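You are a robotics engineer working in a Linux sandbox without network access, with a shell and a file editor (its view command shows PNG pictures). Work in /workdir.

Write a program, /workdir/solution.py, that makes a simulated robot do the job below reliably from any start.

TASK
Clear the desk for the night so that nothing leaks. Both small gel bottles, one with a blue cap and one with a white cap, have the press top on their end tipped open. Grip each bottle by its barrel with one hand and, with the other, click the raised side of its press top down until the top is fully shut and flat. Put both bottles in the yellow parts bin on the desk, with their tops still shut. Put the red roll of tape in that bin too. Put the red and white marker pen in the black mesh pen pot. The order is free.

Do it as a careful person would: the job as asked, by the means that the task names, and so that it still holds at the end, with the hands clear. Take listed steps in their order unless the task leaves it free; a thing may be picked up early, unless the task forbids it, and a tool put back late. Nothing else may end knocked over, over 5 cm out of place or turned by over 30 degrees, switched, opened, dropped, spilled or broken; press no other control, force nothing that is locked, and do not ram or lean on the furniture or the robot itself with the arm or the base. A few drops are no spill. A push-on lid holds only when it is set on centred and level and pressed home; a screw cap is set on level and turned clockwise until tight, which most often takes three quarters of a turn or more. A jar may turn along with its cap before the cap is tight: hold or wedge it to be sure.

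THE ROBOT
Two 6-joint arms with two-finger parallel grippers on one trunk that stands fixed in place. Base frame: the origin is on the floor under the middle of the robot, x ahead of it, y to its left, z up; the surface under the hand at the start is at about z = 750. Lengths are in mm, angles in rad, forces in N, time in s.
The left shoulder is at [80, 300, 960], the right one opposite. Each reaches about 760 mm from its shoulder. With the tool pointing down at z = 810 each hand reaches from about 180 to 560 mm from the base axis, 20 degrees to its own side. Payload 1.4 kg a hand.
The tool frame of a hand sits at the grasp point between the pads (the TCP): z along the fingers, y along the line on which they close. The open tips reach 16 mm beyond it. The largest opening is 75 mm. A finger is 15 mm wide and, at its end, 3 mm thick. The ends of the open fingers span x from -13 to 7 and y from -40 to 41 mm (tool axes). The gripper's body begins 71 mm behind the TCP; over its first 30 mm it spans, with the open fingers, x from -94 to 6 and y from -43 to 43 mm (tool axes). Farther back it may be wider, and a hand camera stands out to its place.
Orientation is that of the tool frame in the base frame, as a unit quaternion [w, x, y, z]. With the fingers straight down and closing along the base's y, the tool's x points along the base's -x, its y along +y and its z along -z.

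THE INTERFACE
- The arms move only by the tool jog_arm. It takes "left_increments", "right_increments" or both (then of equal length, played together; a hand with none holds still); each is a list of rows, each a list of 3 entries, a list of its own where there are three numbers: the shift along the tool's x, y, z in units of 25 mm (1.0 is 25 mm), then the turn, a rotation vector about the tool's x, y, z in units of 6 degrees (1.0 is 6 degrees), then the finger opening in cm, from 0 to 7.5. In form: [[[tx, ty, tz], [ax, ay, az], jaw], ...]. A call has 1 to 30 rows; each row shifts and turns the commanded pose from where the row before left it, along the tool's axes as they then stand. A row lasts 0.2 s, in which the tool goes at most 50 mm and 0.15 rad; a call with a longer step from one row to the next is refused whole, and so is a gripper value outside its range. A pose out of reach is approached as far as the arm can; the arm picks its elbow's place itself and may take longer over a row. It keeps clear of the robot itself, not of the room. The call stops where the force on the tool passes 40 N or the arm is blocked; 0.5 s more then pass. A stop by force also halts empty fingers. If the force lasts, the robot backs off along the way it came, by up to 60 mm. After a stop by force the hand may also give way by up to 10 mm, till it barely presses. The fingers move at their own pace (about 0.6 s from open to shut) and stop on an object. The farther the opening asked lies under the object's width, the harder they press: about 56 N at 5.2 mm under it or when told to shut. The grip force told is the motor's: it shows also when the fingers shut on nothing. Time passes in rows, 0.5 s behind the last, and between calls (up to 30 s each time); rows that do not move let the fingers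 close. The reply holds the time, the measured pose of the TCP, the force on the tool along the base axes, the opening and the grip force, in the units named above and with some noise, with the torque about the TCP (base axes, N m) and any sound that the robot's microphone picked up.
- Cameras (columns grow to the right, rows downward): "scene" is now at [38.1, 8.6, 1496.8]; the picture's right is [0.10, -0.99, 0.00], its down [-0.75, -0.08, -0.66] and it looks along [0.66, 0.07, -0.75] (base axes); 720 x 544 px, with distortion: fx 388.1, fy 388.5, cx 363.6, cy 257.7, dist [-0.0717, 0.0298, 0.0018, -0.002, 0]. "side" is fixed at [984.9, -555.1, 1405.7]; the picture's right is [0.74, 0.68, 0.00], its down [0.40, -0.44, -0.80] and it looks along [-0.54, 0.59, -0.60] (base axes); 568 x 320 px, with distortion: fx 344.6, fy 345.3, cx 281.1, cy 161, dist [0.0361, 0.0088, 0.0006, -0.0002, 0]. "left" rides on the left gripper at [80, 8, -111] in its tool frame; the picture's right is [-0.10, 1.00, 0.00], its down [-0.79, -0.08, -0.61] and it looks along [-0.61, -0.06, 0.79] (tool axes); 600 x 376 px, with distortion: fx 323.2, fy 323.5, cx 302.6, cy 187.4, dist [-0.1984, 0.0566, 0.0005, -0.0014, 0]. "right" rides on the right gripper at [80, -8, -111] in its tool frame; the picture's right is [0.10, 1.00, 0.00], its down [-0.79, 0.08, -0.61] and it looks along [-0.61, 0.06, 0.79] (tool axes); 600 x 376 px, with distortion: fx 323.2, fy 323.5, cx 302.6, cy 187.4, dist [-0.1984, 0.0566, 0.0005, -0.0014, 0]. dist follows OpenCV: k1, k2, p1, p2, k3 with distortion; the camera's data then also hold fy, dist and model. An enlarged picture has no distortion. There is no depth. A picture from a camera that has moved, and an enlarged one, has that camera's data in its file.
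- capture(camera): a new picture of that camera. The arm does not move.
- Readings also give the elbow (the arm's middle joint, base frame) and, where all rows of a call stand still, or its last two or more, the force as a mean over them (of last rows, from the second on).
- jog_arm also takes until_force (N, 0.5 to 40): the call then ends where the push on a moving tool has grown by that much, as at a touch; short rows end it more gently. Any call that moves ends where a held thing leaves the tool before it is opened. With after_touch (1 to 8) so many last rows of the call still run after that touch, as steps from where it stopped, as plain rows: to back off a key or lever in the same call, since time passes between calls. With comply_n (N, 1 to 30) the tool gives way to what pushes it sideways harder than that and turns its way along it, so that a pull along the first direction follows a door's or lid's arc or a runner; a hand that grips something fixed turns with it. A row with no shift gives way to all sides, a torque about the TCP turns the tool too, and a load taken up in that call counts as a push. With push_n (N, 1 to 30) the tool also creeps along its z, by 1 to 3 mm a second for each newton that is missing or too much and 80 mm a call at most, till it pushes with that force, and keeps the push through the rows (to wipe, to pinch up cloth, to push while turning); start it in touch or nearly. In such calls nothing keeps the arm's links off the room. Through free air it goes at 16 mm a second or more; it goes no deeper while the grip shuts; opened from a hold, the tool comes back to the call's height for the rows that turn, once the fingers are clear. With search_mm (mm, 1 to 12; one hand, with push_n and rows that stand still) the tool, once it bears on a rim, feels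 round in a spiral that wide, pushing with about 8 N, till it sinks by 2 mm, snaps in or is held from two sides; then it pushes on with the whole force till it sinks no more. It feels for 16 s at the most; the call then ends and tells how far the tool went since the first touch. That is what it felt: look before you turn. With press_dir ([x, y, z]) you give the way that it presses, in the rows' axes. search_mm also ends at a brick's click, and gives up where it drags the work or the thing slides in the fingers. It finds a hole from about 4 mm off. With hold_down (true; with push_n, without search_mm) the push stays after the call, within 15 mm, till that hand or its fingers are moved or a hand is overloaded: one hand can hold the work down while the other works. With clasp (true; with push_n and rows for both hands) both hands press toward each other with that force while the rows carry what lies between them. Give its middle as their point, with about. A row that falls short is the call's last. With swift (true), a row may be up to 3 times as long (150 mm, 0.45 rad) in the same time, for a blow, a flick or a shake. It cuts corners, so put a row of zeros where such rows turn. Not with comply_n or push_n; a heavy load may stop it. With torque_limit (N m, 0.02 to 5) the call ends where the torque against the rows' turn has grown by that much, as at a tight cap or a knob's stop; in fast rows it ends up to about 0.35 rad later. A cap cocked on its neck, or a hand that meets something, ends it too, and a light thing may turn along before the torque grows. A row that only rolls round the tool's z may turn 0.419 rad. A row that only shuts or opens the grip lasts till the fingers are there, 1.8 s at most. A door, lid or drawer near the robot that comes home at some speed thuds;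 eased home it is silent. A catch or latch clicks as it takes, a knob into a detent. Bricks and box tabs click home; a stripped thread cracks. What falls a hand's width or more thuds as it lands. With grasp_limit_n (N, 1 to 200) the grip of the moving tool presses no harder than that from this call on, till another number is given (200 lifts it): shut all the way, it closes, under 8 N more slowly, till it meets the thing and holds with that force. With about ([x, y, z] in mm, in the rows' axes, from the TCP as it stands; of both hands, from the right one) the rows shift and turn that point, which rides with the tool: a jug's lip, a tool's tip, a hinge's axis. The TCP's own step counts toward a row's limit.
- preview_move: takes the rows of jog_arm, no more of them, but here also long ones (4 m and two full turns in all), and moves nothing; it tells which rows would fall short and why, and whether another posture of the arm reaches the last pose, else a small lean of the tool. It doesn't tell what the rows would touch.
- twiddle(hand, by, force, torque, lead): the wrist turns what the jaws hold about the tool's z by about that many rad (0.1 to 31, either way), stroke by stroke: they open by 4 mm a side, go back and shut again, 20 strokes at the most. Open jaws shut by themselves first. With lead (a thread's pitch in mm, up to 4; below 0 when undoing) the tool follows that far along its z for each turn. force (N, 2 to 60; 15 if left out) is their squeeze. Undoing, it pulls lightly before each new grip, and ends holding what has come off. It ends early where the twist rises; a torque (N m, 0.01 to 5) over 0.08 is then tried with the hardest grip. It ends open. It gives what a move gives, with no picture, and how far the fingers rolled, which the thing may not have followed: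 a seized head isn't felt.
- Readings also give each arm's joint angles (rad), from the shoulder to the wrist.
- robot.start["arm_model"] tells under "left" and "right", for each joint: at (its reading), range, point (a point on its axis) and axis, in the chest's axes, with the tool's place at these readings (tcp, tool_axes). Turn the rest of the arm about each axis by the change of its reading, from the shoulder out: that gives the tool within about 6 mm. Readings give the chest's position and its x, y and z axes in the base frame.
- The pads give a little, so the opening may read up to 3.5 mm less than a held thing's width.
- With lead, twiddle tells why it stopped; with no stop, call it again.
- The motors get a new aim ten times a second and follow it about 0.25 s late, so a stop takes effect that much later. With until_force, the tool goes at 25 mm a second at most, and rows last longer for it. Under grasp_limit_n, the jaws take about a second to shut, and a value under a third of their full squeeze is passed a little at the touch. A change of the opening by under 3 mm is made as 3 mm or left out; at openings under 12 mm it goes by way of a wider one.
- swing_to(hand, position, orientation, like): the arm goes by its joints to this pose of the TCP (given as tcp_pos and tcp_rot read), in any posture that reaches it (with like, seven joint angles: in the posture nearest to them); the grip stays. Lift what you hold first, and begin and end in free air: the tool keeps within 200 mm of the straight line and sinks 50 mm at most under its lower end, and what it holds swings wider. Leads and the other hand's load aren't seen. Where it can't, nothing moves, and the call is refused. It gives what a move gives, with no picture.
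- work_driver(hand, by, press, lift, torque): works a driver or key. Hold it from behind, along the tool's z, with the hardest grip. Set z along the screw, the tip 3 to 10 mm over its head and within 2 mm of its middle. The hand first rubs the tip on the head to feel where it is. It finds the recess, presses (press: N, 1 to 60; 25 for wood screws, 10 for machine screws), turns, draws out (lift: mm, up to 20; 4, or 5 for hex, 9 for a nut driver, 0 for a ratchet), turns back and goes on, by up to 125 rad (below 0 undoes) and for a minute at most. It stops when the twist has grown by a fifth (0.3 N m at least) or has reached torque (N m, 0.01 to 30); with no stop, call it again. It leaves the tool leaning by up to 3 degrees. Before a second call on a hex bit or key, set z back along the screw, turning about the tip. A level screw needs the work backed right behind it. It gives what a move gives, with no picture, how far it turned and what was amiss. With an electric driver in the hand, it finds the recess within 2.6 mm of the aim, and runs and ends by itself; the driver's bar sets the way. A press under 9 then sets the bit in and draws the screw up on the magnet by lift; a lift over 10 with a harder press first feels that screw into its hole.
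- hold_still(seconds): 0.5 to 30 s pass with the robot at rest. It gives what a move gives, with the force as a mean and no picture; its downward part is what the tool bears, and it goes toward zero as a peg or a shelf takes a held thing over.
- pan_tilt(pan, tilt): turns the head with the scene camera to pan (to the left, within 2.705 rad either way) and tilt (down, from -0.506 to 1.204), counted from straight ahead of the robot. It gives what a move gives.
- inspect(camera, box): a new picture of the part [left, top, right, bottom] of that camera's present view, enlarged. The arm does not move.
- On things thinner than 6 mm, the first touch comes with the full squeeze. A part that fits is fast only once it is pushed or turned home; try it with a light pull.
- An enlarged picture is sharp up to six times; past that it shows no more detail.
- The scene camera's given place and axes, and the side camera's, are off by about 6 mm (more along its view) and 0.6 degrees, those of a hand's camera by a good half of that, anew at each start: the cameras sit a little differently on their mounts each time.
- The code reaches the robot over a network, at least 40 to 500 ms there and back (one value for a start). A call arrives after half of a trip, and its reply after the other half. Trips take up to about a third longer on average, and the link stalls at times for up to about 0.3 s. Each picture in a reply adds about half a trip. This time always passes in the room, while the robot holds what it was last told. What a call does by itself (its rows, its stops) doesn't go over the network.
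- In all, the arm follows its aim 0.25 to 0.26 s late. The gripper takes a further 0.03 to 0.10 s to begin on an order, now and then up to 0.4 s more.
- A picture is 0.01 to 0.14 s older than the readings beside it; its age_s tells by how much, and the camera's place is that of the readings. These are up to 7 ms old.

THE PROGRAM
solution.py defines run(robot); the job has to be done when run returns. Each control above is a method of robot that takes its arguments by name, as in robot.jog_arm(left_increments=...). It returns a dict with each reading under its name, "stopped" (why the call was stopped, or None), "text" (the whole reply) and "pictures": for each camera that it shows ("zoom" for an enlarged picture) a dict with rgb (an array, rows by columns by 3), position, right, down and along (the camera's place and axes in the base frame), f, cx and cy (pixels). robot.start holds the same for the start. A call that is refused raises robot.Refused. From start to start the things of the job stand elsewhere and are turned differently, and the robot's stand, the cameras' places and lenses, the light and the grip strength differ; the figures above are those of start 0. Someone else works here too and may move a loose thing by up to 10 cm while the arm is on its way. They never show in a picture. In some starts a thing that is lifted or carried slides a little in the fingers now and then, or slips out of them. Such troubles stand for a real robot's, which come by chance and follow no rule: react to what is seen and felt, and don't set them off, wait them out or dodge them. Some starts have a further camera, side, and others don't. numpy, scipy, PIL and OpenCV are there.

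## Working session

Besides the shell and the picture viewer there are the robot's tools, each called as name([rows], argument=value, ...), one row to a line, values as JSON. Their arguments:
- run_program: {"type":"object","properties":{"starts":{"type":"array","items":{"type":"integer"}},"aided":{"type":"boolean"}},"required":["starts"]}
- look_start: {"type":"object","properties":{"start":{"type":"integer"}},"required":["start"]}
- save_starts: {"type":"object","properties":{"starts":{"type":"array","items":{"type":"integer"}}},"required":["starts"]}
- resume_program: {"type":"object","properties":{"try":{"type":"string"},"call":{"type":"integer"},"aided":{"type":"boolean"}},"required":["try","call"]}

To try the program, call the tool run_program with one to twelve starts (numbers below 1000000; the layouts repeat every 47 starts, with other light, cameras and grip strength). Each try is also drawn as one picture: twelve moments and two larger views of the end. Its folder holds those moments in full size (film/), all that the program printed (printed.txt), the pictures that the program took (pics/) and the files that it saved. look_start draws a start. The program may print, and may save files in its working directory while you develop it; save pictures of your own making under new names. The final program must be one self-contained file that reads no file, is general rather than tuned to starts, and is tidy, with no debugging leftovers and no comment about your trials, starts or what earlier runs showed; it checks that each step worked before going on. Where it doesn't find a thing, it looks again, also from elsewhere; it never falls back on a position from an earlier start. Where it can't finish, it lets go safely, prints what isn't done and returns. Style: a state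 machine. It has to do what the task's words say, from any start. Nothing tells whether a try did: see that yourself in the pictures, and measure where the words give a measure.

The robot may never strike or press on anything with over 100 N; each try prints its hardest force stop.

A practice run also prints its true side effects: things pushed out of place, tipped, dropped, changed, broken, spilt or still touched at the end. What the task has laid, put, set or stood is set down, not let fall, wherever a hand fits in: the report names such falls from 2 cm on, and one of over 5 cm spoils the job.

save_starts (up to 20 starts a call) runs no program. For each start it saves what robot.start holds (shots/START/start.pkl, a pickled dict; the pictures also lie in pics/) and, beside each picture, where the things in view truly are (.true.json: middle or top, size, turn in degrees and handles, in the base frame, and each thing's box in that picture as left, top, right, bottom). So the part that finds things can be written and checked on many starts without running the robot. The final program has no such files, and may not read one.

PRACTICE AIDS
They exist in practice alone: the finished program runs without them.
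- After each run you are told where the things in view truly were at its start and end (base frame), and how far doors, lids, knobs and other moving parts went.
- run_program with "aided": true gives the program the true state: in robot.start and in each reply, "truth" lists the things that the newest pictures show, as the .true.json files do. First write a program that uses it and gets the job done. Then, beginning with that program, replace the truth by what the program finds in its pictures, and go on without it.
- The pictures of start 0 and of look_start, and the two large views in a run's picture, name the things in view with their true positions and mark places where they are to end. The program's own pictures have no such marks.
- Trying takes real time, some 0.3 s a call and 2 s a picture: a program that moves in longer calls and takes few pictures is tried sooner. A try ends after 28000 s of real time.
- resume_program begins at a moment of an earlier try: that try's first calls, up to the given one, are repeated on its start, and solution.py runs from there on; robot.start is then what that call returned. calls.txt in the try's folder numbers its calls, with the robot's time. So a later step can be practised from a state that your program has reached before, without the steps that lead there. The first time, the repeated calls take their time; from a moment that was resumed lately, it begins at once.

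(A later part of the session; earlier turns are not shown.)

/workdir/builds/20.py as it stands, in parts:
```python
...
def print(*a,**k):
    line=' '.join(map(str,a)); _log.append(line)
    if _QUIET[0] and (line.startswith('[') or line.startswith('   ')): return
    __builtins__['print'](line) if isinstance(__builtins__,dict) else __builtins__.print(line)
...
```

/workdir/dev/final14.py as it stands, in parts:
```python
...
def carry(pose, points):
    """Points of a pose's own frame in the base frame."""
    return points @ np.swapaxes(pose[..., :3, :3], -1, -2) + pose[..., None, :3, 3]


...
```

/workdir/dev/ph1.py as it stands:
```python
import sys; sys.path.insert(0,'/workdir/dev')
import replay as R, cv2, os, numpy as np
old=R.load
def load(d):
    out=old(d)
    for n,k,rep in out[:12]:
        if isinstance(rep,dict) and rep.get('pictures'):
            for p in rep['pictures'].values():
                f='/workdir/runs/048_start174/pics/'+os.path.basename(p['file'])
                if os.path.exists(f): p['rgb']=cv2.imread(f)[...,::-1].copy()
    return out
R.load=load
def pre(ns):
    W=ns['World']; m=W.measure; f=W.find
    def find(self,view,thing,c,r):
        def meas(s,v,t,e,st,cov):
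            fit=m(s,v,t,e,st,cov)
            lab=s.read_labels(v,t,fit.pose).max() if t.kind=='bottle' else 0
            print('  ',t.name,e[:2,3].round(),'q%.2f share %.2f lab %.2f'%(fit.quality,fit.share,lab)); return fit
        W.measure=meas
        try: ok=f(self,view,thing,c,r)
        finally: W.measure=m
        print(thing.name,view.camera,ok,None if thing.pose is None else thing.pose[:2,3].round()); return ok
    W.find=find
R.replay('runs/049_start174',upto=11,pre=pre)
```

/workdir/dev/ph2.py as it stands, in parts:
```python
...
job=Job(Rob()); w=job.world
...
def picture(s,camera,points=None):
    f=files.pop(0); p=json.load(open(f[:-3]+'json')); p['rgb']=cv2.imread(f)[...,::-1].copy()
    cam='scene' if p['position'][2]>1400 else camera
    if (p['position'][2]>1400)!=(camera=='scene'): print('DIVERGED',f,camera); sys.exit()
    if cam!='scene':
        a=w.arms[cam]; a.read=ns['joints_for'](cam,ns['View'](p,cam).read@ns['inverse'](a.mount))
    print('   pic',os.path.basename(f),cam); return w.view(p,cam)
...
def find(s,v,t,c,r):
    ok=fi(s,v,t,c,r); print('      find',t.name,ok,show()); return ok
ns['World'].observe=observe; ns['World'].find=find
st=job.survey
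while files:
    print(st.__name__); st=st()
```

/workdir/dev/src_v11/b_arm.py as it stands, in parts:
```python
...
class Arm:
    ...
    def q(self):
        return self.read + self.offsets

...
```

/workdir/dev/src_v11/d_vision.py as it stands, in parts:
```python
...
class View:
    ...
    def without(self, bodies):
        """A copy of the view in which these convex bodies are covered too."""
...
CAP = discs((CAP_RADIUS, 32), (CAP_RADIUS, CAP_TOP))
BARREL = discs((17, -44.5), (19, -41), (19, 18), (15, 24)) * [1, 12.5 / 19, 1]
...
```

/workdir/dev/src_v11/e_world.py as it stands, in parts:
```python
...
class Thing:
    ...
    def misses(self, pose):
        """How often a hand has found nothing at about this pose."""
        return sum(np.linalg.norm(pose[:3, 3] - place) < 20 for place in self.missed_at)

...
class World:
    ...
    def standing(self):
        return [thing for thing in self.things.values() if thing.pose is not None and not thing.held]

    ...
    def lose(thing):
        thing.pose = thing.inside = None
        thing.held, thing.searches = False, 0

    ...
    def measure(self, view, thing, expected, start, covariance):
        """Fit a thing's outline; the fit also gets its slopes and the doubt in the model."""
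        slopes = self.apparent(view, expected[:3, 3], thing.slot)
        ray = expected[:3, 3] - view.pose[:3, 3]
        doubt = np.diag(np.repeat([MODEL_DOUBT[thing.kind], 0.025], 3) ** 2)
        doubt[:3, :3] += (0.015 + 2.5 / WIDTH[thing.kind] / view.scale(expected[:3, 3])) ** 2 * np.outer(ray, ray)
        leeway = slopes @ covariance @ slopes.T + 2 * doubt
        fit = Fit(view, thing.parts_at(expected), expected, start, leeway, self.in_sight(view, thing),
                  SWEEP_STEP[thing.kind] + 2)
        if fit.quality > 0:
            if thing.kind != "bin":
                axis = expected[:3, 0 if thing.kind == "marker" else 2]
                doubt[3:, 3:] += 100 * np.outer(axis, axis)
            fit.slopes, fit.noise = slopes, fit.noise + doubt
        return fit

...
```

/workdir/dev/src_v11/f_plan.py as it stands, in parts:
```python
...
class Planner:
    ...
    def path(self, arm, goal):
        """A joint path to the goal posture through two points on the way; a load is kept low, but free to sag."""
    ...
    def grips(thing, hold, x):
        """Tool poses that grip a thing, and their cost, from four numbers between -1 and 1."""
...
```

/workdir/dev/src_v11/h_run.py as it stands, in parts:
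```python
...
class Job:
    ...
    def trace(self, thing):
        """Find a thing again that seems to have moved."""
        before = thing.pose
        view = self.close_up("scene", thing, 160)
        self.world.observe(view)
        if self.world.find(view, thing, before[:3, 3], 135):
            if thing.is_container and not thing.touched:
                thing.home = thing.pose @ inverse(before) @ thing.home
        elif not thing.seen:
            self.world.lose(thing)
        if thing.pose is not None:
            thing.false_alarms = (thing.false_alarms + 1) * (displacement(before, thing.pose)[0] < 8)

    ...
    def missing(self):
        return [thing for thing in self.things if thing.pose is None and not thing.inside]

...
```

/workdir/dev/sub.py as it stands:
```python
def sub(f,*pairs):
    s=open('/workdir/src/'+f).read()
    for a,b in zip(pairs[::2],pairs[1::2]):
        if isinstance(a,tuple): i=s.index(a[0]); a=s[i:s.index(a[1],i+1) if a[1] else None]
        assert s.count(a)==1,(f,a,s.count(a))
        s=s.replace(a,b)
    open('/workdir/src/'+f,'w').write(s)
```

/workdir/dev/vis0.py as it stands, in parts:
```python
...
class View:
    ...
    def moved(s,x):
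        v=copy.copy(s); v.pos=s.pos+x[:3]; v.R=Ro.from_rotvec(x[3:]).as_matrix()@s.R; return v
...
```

View /workdir/view/s174b.png

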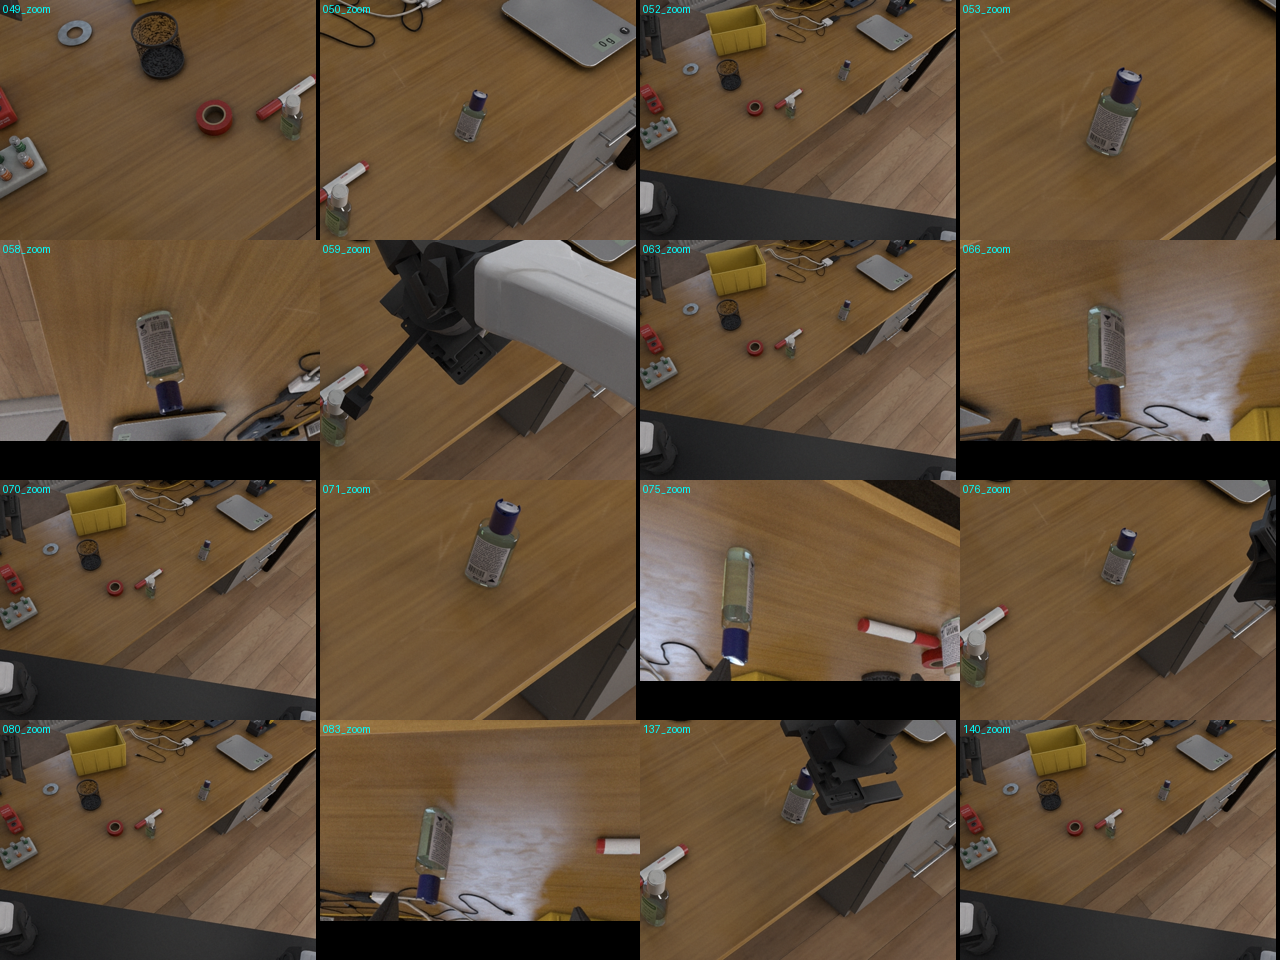

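```bash
cd /workdir
python3 - <<'E'
import json,glob,os,numpy as np
from PIL import Image
out=[]
for f in sorted(glob.glob('/workdir/runs/048_start174/pics/*_zoom.png')):
    n=int(os.path.basename(f)[:3])
    if not(43<=n<=140 or 584<=n<=589): continue
    p=json.load(open(f[:-3]+'json')); w,h=Image.open(f).size
    d=np.array(p['along'])+np.array(p['right'])*(w/2-p['cx'])/p['f']+np.array(p['down'])*(h/2-p['cy'])/p['f']
    o=np.array(p['position']); q=o+d*(800-o[2])/d[2]
    out.append('%d%s(%d,%d)f%d'%(n,'' if o[2]>1400 else 'H',q[0],q[1],p['f']))
print(' '.join(out))
E
```

```text
43(419,-4)f515 44(403,250)f1238 45(591,-166)f1396 46(402,252)f1170 47(434,-192)f1077 49(425,244)f1116 50(668,-179)f1279 52(419,-4)f515 53(665,-172)f2151 58H(630,-140)f658 59(589,-165)f1388 63(419,-4)f515 66H(630,-164)f628 70(419,-4)f515 71(602,-153)f2162 75H(599,-182)f631 76(591,-165)f1388 80(419,-4)f515 83H(574,-164)f609 84(591,-165)f1388 88(419,-4)f515 89(591,-165)f1388 93H(595,-105)f652 94(591,-165)f1388 98(419,-4)f515 101H(578,-112)f683 102(591,-165)f1388 106(419,-4)f515 107(588,-165)f1317 108(602,-153)f2162 112H(605,-162)f633 113(590,-167)f1388 116(419,-4)f515 120H(585,-140)f687 121(590,-167)f1388 124(419,-4)f515 128H(607,-131)f805 129(589,-165)f1388 132(419,-4)f515 136H(596,-138)f481 137(589,-165)f1388 140(419,-4)f515 584(419,-4)f515 585(589,-185)f1377 586(588,-187)f1313 587(434,-192)f1077 588(419,-4)f515 589(458,27)f2203
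```

```bash
cd /workdir && sed -n '/def without/,/^    def [a-z_]*(/p' src/d_vision.py | head -12; sed -n '/def cover/,/^    def [a-z_]*(/p' src/d_vision.py | head -12; python3 - <<'E'
exec(open('/workdir/dev/sub.py').read())
sub('e_world.py','''        """Fit a thing's outline; the fit also gets its slopes and the doubt in the model."""
''','''        """Fit a thing's outline; the fit also gets its slopes and the doubt in the model.

        A bottle is not looked for on the other one's barrel, whose label would pass for a cap.
        """
        view = view.without([carry(other.pose, 1.2 * BARREL) for other in self.standing()
                             if other.kind == thing.kind and other is not thing])
''')
sub('h_run.py','''        """Find a thing again that seems to have moved."""''','''        """Find a thing again that seems to have moved; what only looks like it is given up once grips keep missing."""''')
sub('h_run.py','''        elif not thing.seen:
            self.world.lose(thing)
        if thing.pose''','''        elif not thing.seen or thing.misses(before) > 2:
            self.world.lose(thing)
        if thing.pose''')
E
python3 - <<'E'
s=open('/workdir/dev/ph2.py').read()
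s=s.replace("st=job.survey\n","""st=job.survey
if len(sys.argv)>3:
    print(st.__name__); st=st(); wh=w.things['white bottle']; wh.pose=wh.home=ns['resting']('bottle',0,np.array([601,-156,0.]))
""")
s=s.replace("if (p['position'][2]>1400)!=(camera=='scene'): print('DIVERGED',f,camera); sys.exit()","if (p['position'][2]>1400)!=(camera=='scene'): print('DIVERGED',f,camera); sys.exit()")
open('/workdir/dev/ph2.py','w').write(s)
E
OMP_NUM_THREADS=1 python3 dev/ph2.py runs/048_start174 24 force 2>&1 | cut -c1-75 | sed -n '/^review/,$p' | head -60
```

```text
    def without(self, bodies):
        """A copy of the view in which these convex bodies are covered too."""
        view = copy.copy(self)
        view.open = self.open.copy()
        for points in bodies:
            view.cover(points)
        return view


def discs(*rings, count=32):
    return np.array([ball[:3] for radius, z in rings for ball in ring_of_balls(radius, z, 0, count)])

    def cover(self, points):
        """Mark the outline of a convex body as covered."""
        points = points[self.depth(points) > 15]
        if len(points) > 2:
            pixels = np.clip(self.project(points), -4000, 4000).astype(np.int32)
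            cv2.fillConvexPoly(self.open, cv2.convexHull(pixels), 0.0)

    def without(self, bodies):
review
   pic 043_zoom.png scene
      bl:[420 225]M wh:[ 598 -152]s ta:[458 162]s ma:[521  40]s po:[569 285
   pic 044_zoom.png scene
      bl:[420 225]M wh:[ 598 -152] ta:[458 162]s ma:[521  40]s po:[569 285]
   pic 045_zoom.png scene
      bl:[420 225] wh:[ 598 -151]s ta:[458 162] ma:[521  40]s po:[569 285] 
      find blue bottle False bl:[420 225] wh:[ 598 -151]s ta:[458 162] ma:[
choose
search
   pic 046_zoom.png scene
      bl:? wh:[ 598 -151] ta:[458 162]s ma:[521  40]s po:[569 285]s bi:[815
      find blue bottle False bl:? wh:[ 598 -151] ta:[458 162]s ma:[521  40]
   pic 047_zoom.png scene
      bl:? wh:[ 597 -151]s ta:[458 162] ma:[522  40]s po:[569 285] bi:[816 
      find blue bottle False bl:? wh:[ 597 -151]s ta:[458 162] ma:[522  40]
   pic 049_zoom.png scene
      bl:? wh:[ 597 -151] ta:[458 162]s ma:[521  40]s po:[569 285]s bi:[815
      find blue bottle False bl:? wh:[ 597 -151] ta:[458 162]s ma:[521  40]
   pic 050_zoom.png scene
      bl:? wh:[ 597 -151]s ta:[458 162] ma:[522  40]s po:[569 285] bi:[816 
      find blue bottle False bl:? wh:[ 597 -151]s ta:[458 162] ma:[522  40]
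DIVERGED runs/048_start174/pics/052_zoom.png left
```

```bash
cd /workdir && ls && diff -r dev/src_v11 src; cmp solution.py dev/final14.py; cat mk.sh
```

```text
__pycache__
builds
dev
mk.sh
mkr.sh
pics
runs
shots
solution.py
src
start0
view
diff -r dev/src_v11/e_world.py src/e_world.py
278c278,283
<         """Fit a thing's outline; the fit also gets its slopes and the doubt in the model."""
---
>         """Fit a thing's outline; the fit also gets its slopes and the doubt in the model.
> 
>         A bottle is not looked for on the other one's barrel, whose label would pass for a cap.
>         """
>         view = view.without([carry(other.pose, 1.2 * BARREL) for other in self.standing()
>                              if other.kind == thing.kind and other is not thing])
diff -r dev/src_v11/h_run.py src/h_run.py
56c56
<         """Find a thing again that seems to have moved."""
---
>         """Find a thing again that seems to have moved; what only looks like it is given up once grips keep missing."""
63c63
<         elif not thing.seen:
---
>         elif not thing.seen or thing.misses(before) > 2:
#!/bin/bash
# mk.sh [final]: build solution.py (with dev hook unless 'final'); keep a copy in builds/
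cd /workdir; mkdir -p builds
if [ "$1" = final ]; then cat src/*.py > solution.py; else cat src/*.py dev/hook.py > solution.py; fi
n=$(ls builds | wc -l); cp solution.py builds/$n.py; python3 -m py_compile solution.py && echo built builds/$n.pycmp: EOF on ‘dev/final14.py’ after byte 120435, line 2450
```

```bash
cd /workdir && cat src/e_world.py
```

```text
# -------------------------------------------------------------- world model

ARM_SLOTS = {"left": slice(0, 15), "right": slice(15, 30)}
SCENE_SLOT = slice(30, 36)
ERRORS = SCENE_SLOT.stop
ARM_DOUBT = np.array([0.014, 0.016, 0.022, 0.04, 0.04, 0.055, 1.5, 1.5, 2.0])
ARM_DRIFT = np.array([0.0007, 0.001, 0.0015, 0.002, 0.002, 0.003, 0.3, 0.3, 0.4])
MOUNT_DOUBT = np.array([2.5, 2.5, 4.0, 0.008, 0.006, 0.006])
MODEL_DOUBT = {"bottle": 0.6, "tape": 0.6, "marker": 0.7, "pot": 1.2, "bin": 2.0}
WIDTH = {"bottle": 23.0, "tape": 62.0, "marker": 60.0, "pot": 80.0, "bin": 160.0}
SWEEP_STEP = {"bottle": 3.0, "tape": 4.0, "marker": 4.0, "pot": 3.5, "bin": 8.0}
EDGE_ROOM = {"bottle": 12.0, "tape": 20.0, "marker": 35.0, "pot": 25.0, "bin": 40.0}
BRINK = 25.0
SURPRISE = 25.0
CLEARLY = 0.6
MOST_PRESSES = 4
YAWS = np.radians(np.arange(0, 360, 10))
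DESK_SAMPLES = block(np.arange(380, 760, 12), np.arange(-60, 330, 12), [DESK])
WORK_AREA = np.array([650.0, 0.0, DESK]), 490.0


def resting(kind, yaw, place, lying=False, ground=DESK):
    """Pose(s) at rest; a bottle that has fallen over is taken to lie on its front."""
    height = ground + np.where(lying, LYING_HEIGHT, REST_HEIGHT[kind])
    return frame(place * np.array([1, 1, 0]) + np.multiply.outer(height, UP),
                 spin("z", yaw) @ spin("x", np.multiply(lying, np.pi / 2)))


def is_lying(kind, pose):
    return bool(kind == "bottle" and pose[2, 2] < 0.7)


class Thing:
    """One of the things that the task names."""

    def __init__(self, name, slot):
        self.name, self.kind, self.slot = name, name.split()[-1], slot
        self.pose = self.home = self.inside = self.hold = self.grip = None
        self.held = self.seen = self.missed = self.doubted = self.touched = self.shut = False
        self.votes = np.zeros(len(YAWS))
        self.missed_at, self.failed_grips, self.failed_at, self.read_from, self.stops = [], [], [], [], []
        self.handled = self.readings = self.searches = self.false_alarms = 0

    @property
    def lying(self):
        return is_lying(self.kind, self.pose)

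    @property
    def is_container(self):
        return self.kind in MOUTHS

    @property
    def to_press(self):
        """Whether it is a bottle whose top is open and has not yet resisted too often."""
        return self.kind == "bottle" and not self.shut and len(self.failed_at) < MOST_PRESSES

    @property
    def is_flat(self):
        return self.kind in ("tape", "marker") or self.lying

    @property
    def is_round(self):
        """Whether its outline stays the same when it is turned on the desk."""
        return self.kind not in ("marker", "bin") and not self.lying

    def parts_at(self, pose):
        """The parts by whose outlines it is known; for a lying bottle the cap is not enough."""
        return OUTLINES[self.name] + WHOLE_BOTTLE * is_lying(self.kind, pose)

    def postures(self):
        """The ways in which it may rest; a bottle that was found before may have fallen over since."""
        postures = [resting(self.kind, YAWS if self.kind in ("marker", "bin") else np.zeros(1), 0)]
        if self.kind == "bottle" and self.home is not None:
            postures.append(resting(self.kind, YAWS, 0, True))
        return np.concatenate(postures)

    def misses(self, pose):
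        """How often a hand has found nothing at about this pose."""
        return sum(np.linalg.norm(pose[:3, 3] - place) < 20 for place in self.missed_at)

    def vote(self, votes):
        """Add evidence on how a bottle is turned, and turn its pose to where most of it points."""
        self.votes = self.votes + votes
        best = self.votes.argmax()
        self.votes = np.roll(self.votes, -best)
        self.pose = self.pose @ frame(rotation=spin("z", YAWS[best]))

    def certainty(self, apart=1.0):
        """By how much a bottle's turn leads all turns that differ from it by over that angle."""
        return self.votes[0] - self.votes[np.abs(wrap(YAWS)) > apart].max()


class World:
    """Where the things are and how far off the arms' and cameras' readings are, in one Kalman filter."""

    def __init__(self, robot):
        self.errors = np.zeros(ERRORS)
        self.arms = {side: Arm(robot, side, self.errors[slot]) for side, slot in ARM_SLOTS.items()}
        self.arms["left"].other, self.arms["right"].other = self.arms["right"], self.arms["left"]
        self.things = {name: Thing(name, slice(ERRORS + 3 * i, ERRORS + 3 * i + 3)) for i, name in enumerate(OUTLINES)}
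        doubt = [ARM_DOUBT, MOUNT_DOUBT] * 2 + [2 * MOUNT_DOUBT, np.ones(3 * len(OUTLINES))]
        self.covariance = np.diag(np.concatenate(doubt) ** 2)
        self.clutter = np.full(MAP_CELLS, ROOMY + 60)
        self.inland = np.zeros(MAP_CELLS)
        self.wood_tints = defaultdict(lambda: np.tile(WOOD_TINT, (15, 1)))
        self.rng = np.random.default_rng(0)

    def standing(self):
        return [thing for thing in self.things.values() if thing.pose is not None and not thing.held]

    def on_desk(self):
        return [thing for thing in self.standing() if not thing.inside]

    def put(self, thing, pose, doubt, turn_doubt):
        """Give a thing a new pose, taking along what lies in it, and trust it by so much less."""
        for other in self.things.values():
            if other.inside is thing and other.pose is not None and thing.pose is not None:
                self.put(other, pose @ inverse(thing.pose) @ other.pose, doubt, turn_doubt)
        thing.pose = pose
        self.covariance[thing.slot, thing.slot] += np.diag([doubt, doubt, turn_doubt]) ** 2

    def set_down(self, thing, pose, container):
        """Note that a thing was let go at this pose."""
        thing.held, thing.inside = False, container
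        if not (container and container.kind == "pot"):
            ground = CONTAINER_FLOOR if container else DESK
            pose = resting(thing.kind, yaw_of(pose), pose[:3, 3], is_lying(thing.kind, pose), ground)
        self.put(thing, pose, 8.0 if container else 3.0, 0.05)

    @staticmethod
    def lose(thing):
        thing.pose = thing.inside = None
        thing.held, thing.searches = False, 0

    def doubt_arm(self, arm, doubt):
        slot = ARM_SLOTS[arm.side]
        self.covariance[slot, slot][:9, :9] += np.diag(doubt ** 2)

    def forget(self, arm):
        """Give up what is known of an arm's errors, and trust the places of the things less."""
        slot = ARM_SLOTS[arm.side]
        self.errors[slot] = self.covariance[slot] = self.covariance[:, slot] = 0
        self.covariance[slot, slot] = np.diag(np.r_[ARM_DOUBT, MOUNT_DOUBT] ** 2)
        for thing in self.standing():
            self.put(thing, thing.pose, 4.0, 0.02)

    def agreement(self):
        """How many more things on the desk the last view has shown than missed."""
        return sum(int(thing.seen) - int(thing.missed) for thing in self.on_desk())

    # ---- the desk

    def settle(self, view):
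        """Note where the things belong, how far the desk reaches round them, and what is clutter on it.

        The desk surely spans the ground between the things; toward the robot it goes on as far as its edge.
        """
        if not self.standing():
            return
        for thing in self.standing():
            thing.home = thing.pose
        rest = view.without([carry(thing.pose, 1.15 * corners_of(thing.kind)) for thing in self.standing()])
        feet = np.vstack([moved_balls(thing.pose, BALLS[thing.kind])[:, :3] for thing in self.standing()])
        normals, offsets = desk_edges(rest, feet)
        if len(offsets):
            starts = [tool_pose(arm.side, arm.first_read) for arm in self.arms.values()]
            start = min(starts, key=lambda pose: distance_from(feet.mean(0), pose))
            feet = np.vstack([feet, 0.7 * feet, start[:3, 3] + discs((80, 0))])
        spanned = np.zeros(MAP_CELLS, np.uint8)
        cv2.fillConvexPoly(spanned, cv2.convexHull(np.stack(map_cells(feet)[::-1], 1).astype(np.int32)), 1)
        from_edge = (map_points()[..., :2] @ normals.T - offsets).min(-1, initial=np.inf)
        self.inland = np.minimum(map_distance(spanned) - map_distance(1 - spanned), from_edge - BRINK)
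        self.clutter = map_distance(1 - clutter_cells(rest))

    def off_desk(self, kind, poses):
        return barrier(EDGE_ROOM[kind] - self.inland[map_cells(poses[..., :3, 3])], 5)

    # ---- cameras

    def camera_pose(self, view, errors):
        if view.camera == "scene":
            return view.read @ nudged(np.eye(4), errors[SCENE_SLOT])
        arm, errors = self.arms[view.camera], errors[ARM_SLOTS[view.camera]]
        true, read = tool_pose(arm.side, np.array([view.joints + errors[:6], view.joints]))
        return shifted(true, arm.base_shift(errors)) @ inverse(read) @ view.read @ nudged(np.eye(4), errors[9:])

    def prepare(self, view):
        """Place the view's camera as well as is known, and find how it depends on the errors."""
        view.pose = self.camera_pose(view, self.errors)
        view.slopes = np.zeros((6, len(self.covariance)))
        for i in range(ERRORS)[ARM_SLOTS.get(view.camera, SCENE_SLOT)]:
            nearby = self.camera_pose(view, self.errors + 1e-5 * np.eye(ERRORS)[i])
            view.slopes[:, i] = twist_between(view.pose, nearby) / 1e-5

    def view(self, picture, camera):
        """Make a view of a new picture, with the robot and its loads masked."""
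        view = View(picture, camera, self.arms[camera].read if camera in self.arms else None)
        self.prepare(view)
        for side, arm in self.arms.items():
            grow = 2.0 if side == camera else 9.0
            for sign in (1, -1):
                for profile in zip(FINGER_PROFILE, FINGER_PROFILE[1:]):
                    view.cover(carry(arm.pose, finger(sign, arm.width, profile, grow)))
            view.cover(carry(arm.pose, block((4, -94), (-70, 70), (-48, -100))))
            if side != camera:
                for *centre, radius in arm.balls(arm.q, arm.width):
                    view.cover(centre + discs((radius + grow, 0), count=10) @ view.pose[:3, :3].T)
            if arm.load:
                view.cover(carry(arm.pose @ arm.load.grip, corners_of(arm.load.kind)))
        self.wood_tints[camera] = np.vstack([self.wood_tints[camera], view.wood_tints(DESK_SAMPLES)])
        view.sort_colours(np.median(self.wood_tints[camera], 0))
        return view

    def hand_view(self, arm):
        """The lens of a hand's camera at the place where the hand is now."""
        view = copy.copy(arm.lens)
        view.joints, view.read = arm.read, tool_pose(arm.side, arm.read) @ arm.mount
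        view.pose = self.camera_pose(view, self.errors)
        return view

    def apparent(self, view, point, slot=None):
        """How the pose at which something at a point shows depends on the filter's state."""
        shift, turn = view.slopes[:3], view.slopes[3:]
        slopes = -np.vstack([shift + np.cross(turn.T, point - view.pose[:3, 3]).T, turn])
        if slot:
            slopes[[0, 1, 5], slot] = np.eye(3)
        return slopes

    def hidden(self, thing, points, ways):
        """Whether other things stand in the way, looking from each of a thing's points."""
        rays = points[:, None] + ways[:, None] * np.arange(6, 400, 5)[:, None]
        balls = np.c_[rays.reshape(-1, 3), np.zeros(rays[..., 0].size)]
        hidden = np.zeros(len(points), bool)
        for other in self.standing():
            if other is not thing:
                hidden |= distance_to(PRISMS[other.kind], other.pose, balls).reshape(len(points), -1).min(1) < 2
        return hidden

    def in_sight(self, view, thing):
        """A test of which of a thing's points are hidden neither by the robot nor by other things."""
        return lambda points, pixels: (view.shows(pixels) & (view.depth(points) > 40)
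                                       & ~self.hidden(thing, points, unit(view.pose[:3, 3] - points)))

    # ---- measuring

    def align(self, view):
        """Search for the change of the filter's state that lays all outlines together onto a view."""
        values, vectors = np.linalg.eigh(self.covariance)
        spread, outlines, drifts = vectors * np.sqrt(np.maximum(values, 0)), [], []
        for thing in self.standing():
            spots, normals, colours = outline(view, thing.parts_at(thing.pose), thing.pose, 20)
            points, step = carry(thing.pose, spots), SWEEP_STEP[thing.kind]
            keep = ((np.abs(view.project(points) / view.size - 0.5) < 0.6).all(1) & (view.depth(points) > 50)
                    & ~self.hidden(thing, points, unit(view.pose[:3, 3] - points)))
            if keep.mean() > 0.25:
                twists = (self.apparent(view, thing.pose[:3, 3], thing.slot) @ spread).T[:, None]
                moves = twists[..., :3] + np.cross(twists[..., 3:], points[keep] - thing.pose[:3, 3])
                outlines.append((points[keep], moves, step * normals[keep] @ view.pose[:3, :2].T, colours[keep]))
                drift = view.project(points[keep] + moves / 100) - view.project(points[keep])
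                drifts.append(100 * drift.reshape(len(spread), -1) / view.scale(points[0]) / step / keep.sum() ** 0.5)
        if max((np.linalg.norm(drift) for drift in drifts), default=0) < 0.8:
            return np.zeros(len(spread))
        ways = np.linalg.svd(np.hstack(drifts), full_matrices=False)[0][:, :8]

        def cost(x):
            amounts = 1.4 * ndtri(x)
            total = 0.015 * (amounts ** 2).sum(1)
            for points, moves, across, colours in outlines:
                tried = points + np.tensordot(amounts @ ways.T, moves, 1)
                total -= sum(outline_score(view, tried, band * across, colours) for band in (0.8, 2.5)) / 2
            return total
        best = search(cost, [(0.001, 0.999)] * ways.shape[1], self.rng, 3000, 11, 8)[0][0]
        return spread @ ways @ (1.4 * ndtri(best))

    def measure(self, view, thing, expected, start, covariance):
        """Fit a thing's outline; the fit also gets its slopes and the doubt in the model.

        A bottle is not looked for on the other one's barrel, whose label would pass for a cap.
        """
        view = view.without([carry(other.pose, 1.2 * BARREL) for other in self.standing()
                             if other.kind == thing.kind and other is not thing])
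        slopes = self.apparent(view, expected[:3, 3], thing.slot)
        ray = expected[:3, 3] - view.pose[:3, 3]
        doubt = np.diag(np.repeat([MODEL_DOUBT[thing.kind], 0.025], 3) ** 2)
        doubt[:3, :3] += (0.015 + 2.5 / WIDTH[thing.kind] / view.scale(expected[:3, 3])) ** 2 * np.outer(ray, ray)
        leeway = slopes @ covariance @ slopes.T + 2 * doubt
        fit = Fit(view, thing.parts_at(expected), expected, start, leeway, self.in_sight(view, thing),
                  SWEEP_STEP[thing.kind] + 2)
        if fit.quality > 0:
            if thing.kind != "bin":
                axis = expected[:3, 0 if thing.kind == "marker" else 2]
                doubt[3:, 3:] += 100 * np.outer(axis, axis)
            fit.slopes, fit.noise = slopes, fit.noise + doubt
        return fit

    def measure_fingers(self, view):
        """Fit the outline of a hand's own fingertips, which tells how its camera is mounted."""
        arm = self.arms[view.camera]
        pose = arm.pose_at(view.joints + arm.offsets)
        slopes = self.apparent(view, pose[:3, 3])
        slopes[:, ARM_SLOTS[arm.side]][:, :9] = 0
        doubt = np.diag(np.repeat([0.6, 0.03], 3) ** 2)
        bare = copy.copy(view)
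        bare.open = np.ones_like(view.open)
        parts = [(finger(sign, arm.width, ends), "dark")
                 for sign in (1, -1) for ends in zip(FINGER_ENDS, FINGER_ENDS[1:])]
        fit = Fit(bare, parts, pose, pose, slopes @ self.covariance @ slopes.T + doubt / 4,
                  lambda points, pixels: carry(inverse(pose), points)[:, 2] > FINGER_ENDS[-1][0] + 4, 6.0)
        if fit.quality > 0:
            fit.slopes, fit.noise = slopes, fit.noise + doubt
        return fit

    def weigh(self, fits):
        """The correction that the fits ask for and the covariance after it, leaving out those that disagree."""
        fits = dict(fits)
        while fits:
            slopes = np.vstack([fit.slopes for fit in fits.values()])
            twists = np.concatenate([fit.twist for fit in fits.values()])
            noise = block_diag(*[fit.noise for fit in fits.values()])
            weight = np.linalg.inv(slopes @ self.covariance @ slopes.T + noise)
            pull = weight @ twists
            blocks = [slice(i, i + 6) for i in range(0, len(pull), 6)]
            surprise = [pull[i] @ np.linalg.solve(weight[i, i], pull[i]) for i in blocks]
            if max(surprise) < SURPRISE:
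                spread = self.covariance @ slopes.T
                return fits, spread @ pull, self.covariance - spread @ weight @ spread.T
            del fits[list(fits)[int(np.argmax(surprise))]]
        return fits, np.zeros(len(self.covariance)), self.covariance

    def correct(self, view, correction, covariance):
        self.errors += correction[:ERRORS]
        self.covariance = (covariance + covariance.T) / 2
        for thing in self.standing():
            x, y, yaw = correction[thing.slot]
            thing.pose = nudged(thing.pose, np.array([x, y, 0, 0, 0, 0 if thing.is_round else yaw]))
        self.prepare(view)

    def observe(self, view, fingers=False):
        """Update all that a view shows; each thing is marked as seen, missed or neither."""
        if view.camera in self.arms:
            self.doubt_arm(self.arms[view.camera], ARM_DRIFT)
        self.prepare(view)
        own = {"fingers": self.measure_fingers(view)} if fingers else {}
        correction, fits, used = self.align(view), {}, {}
        for _ in range(2):
            for thing in self.standing():
                if thing not in used:
                    start = nudged(thing.pose, self.apparent(view, thing.pose[:3, 3], thing.slot) @ correction)
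                    fits[thing] = self.measure(view, thing, thing.pose, start, self.covariance)
            used, correction, covariance = self.weigh({key: fit for key, fit in {**own, **fits}.items() if fit.matches})
        self.correct(view, correction, covariance)
        for thing in self.things.values():
            thing.seen = thing in used
            thing.missed = thing in fits and not thing.seen and fits[thing].telling
            if thing.seen and thing.kind == "bottle" and not thing.lying:
                thing.vote(self.read_labels(view, thing, thing.pose))
        return fits, used

    def read_labels(self, view, bottle, pose):
        return label_votes(view, pose @ frame(rotation=spin("z", YAWS)), self.in_sight(view, bottle))

    def find(self, view, thing, centre, radius):
        """Search a view for a thing whose place is in doubt; tells whether it is there."""
        covariance = self.covariance.copy()
        covariance[thing.slot, thing.slot] += np.diag([8.0, 8.0, 0.2]) ** 2
        best, best_merit = None, 0.0
        self.prepare(view)
        view = view.without([carry(other.pose, points) for other in self.standing() for points, _ in
                             other.parts_at(other.pose) if other is not thing and not other.is_container])
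        for score, pose in sweep(view, thing.parts_at, thing.postures(), centre, radius, SWEEP_STEP[thing.kind])[:6]:
            if thing.misses(pose) > 1 and thing.searches < 2 and not thing.is_container:
                continue
            fit = self.measure(view, thing, pose, pose, covariance)
            labels = self.read_labels(view, thing, fit.pose).max() if thing.kind == "bottle" else 0.0
            merit = score + fit.quality + 2 * labels
            clear = fit.quality + max(labels, 0) / 2 > CLEARLY and fit.quality > 0.3 and fit.share > 0.5
            if clear and merit > best_merit:
                best, best_merit = (pose, fit), merit
        if best is None:
            return False
        self.put(thing, best[0], 30.0, 0.3)
        self.correct(view, *self.weigh({thing: best[1]})[1:])
        thing.votes, thing.readings = np.zeros(len(YAWS)), 0
        container = self.things["bin"]
        if not thing.is_container and container.pose is not None and (
                np.abs((inverse(container.pose) @ thing.pose)[:2, 3]) < MOUTHS["bin"].max(0)[:2]).all():
            self.set_down(thing, thing.pose, container)
        return True

    @staticmethod
    def glimpse(view, thing, container):
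        """Whether a patch of the thing's colour shows in the mouth of a container."""
        outside = view.without([carry(container.pose, MOUTHS[container.kind])])
        pixels = ((view.open - outside.open) * view.colours[OUTLINES[thing.name][0][1]] > 0.6).sum()
        return pixels > 80 * view.scale(container.pose[:3, 3]) ** 2
```

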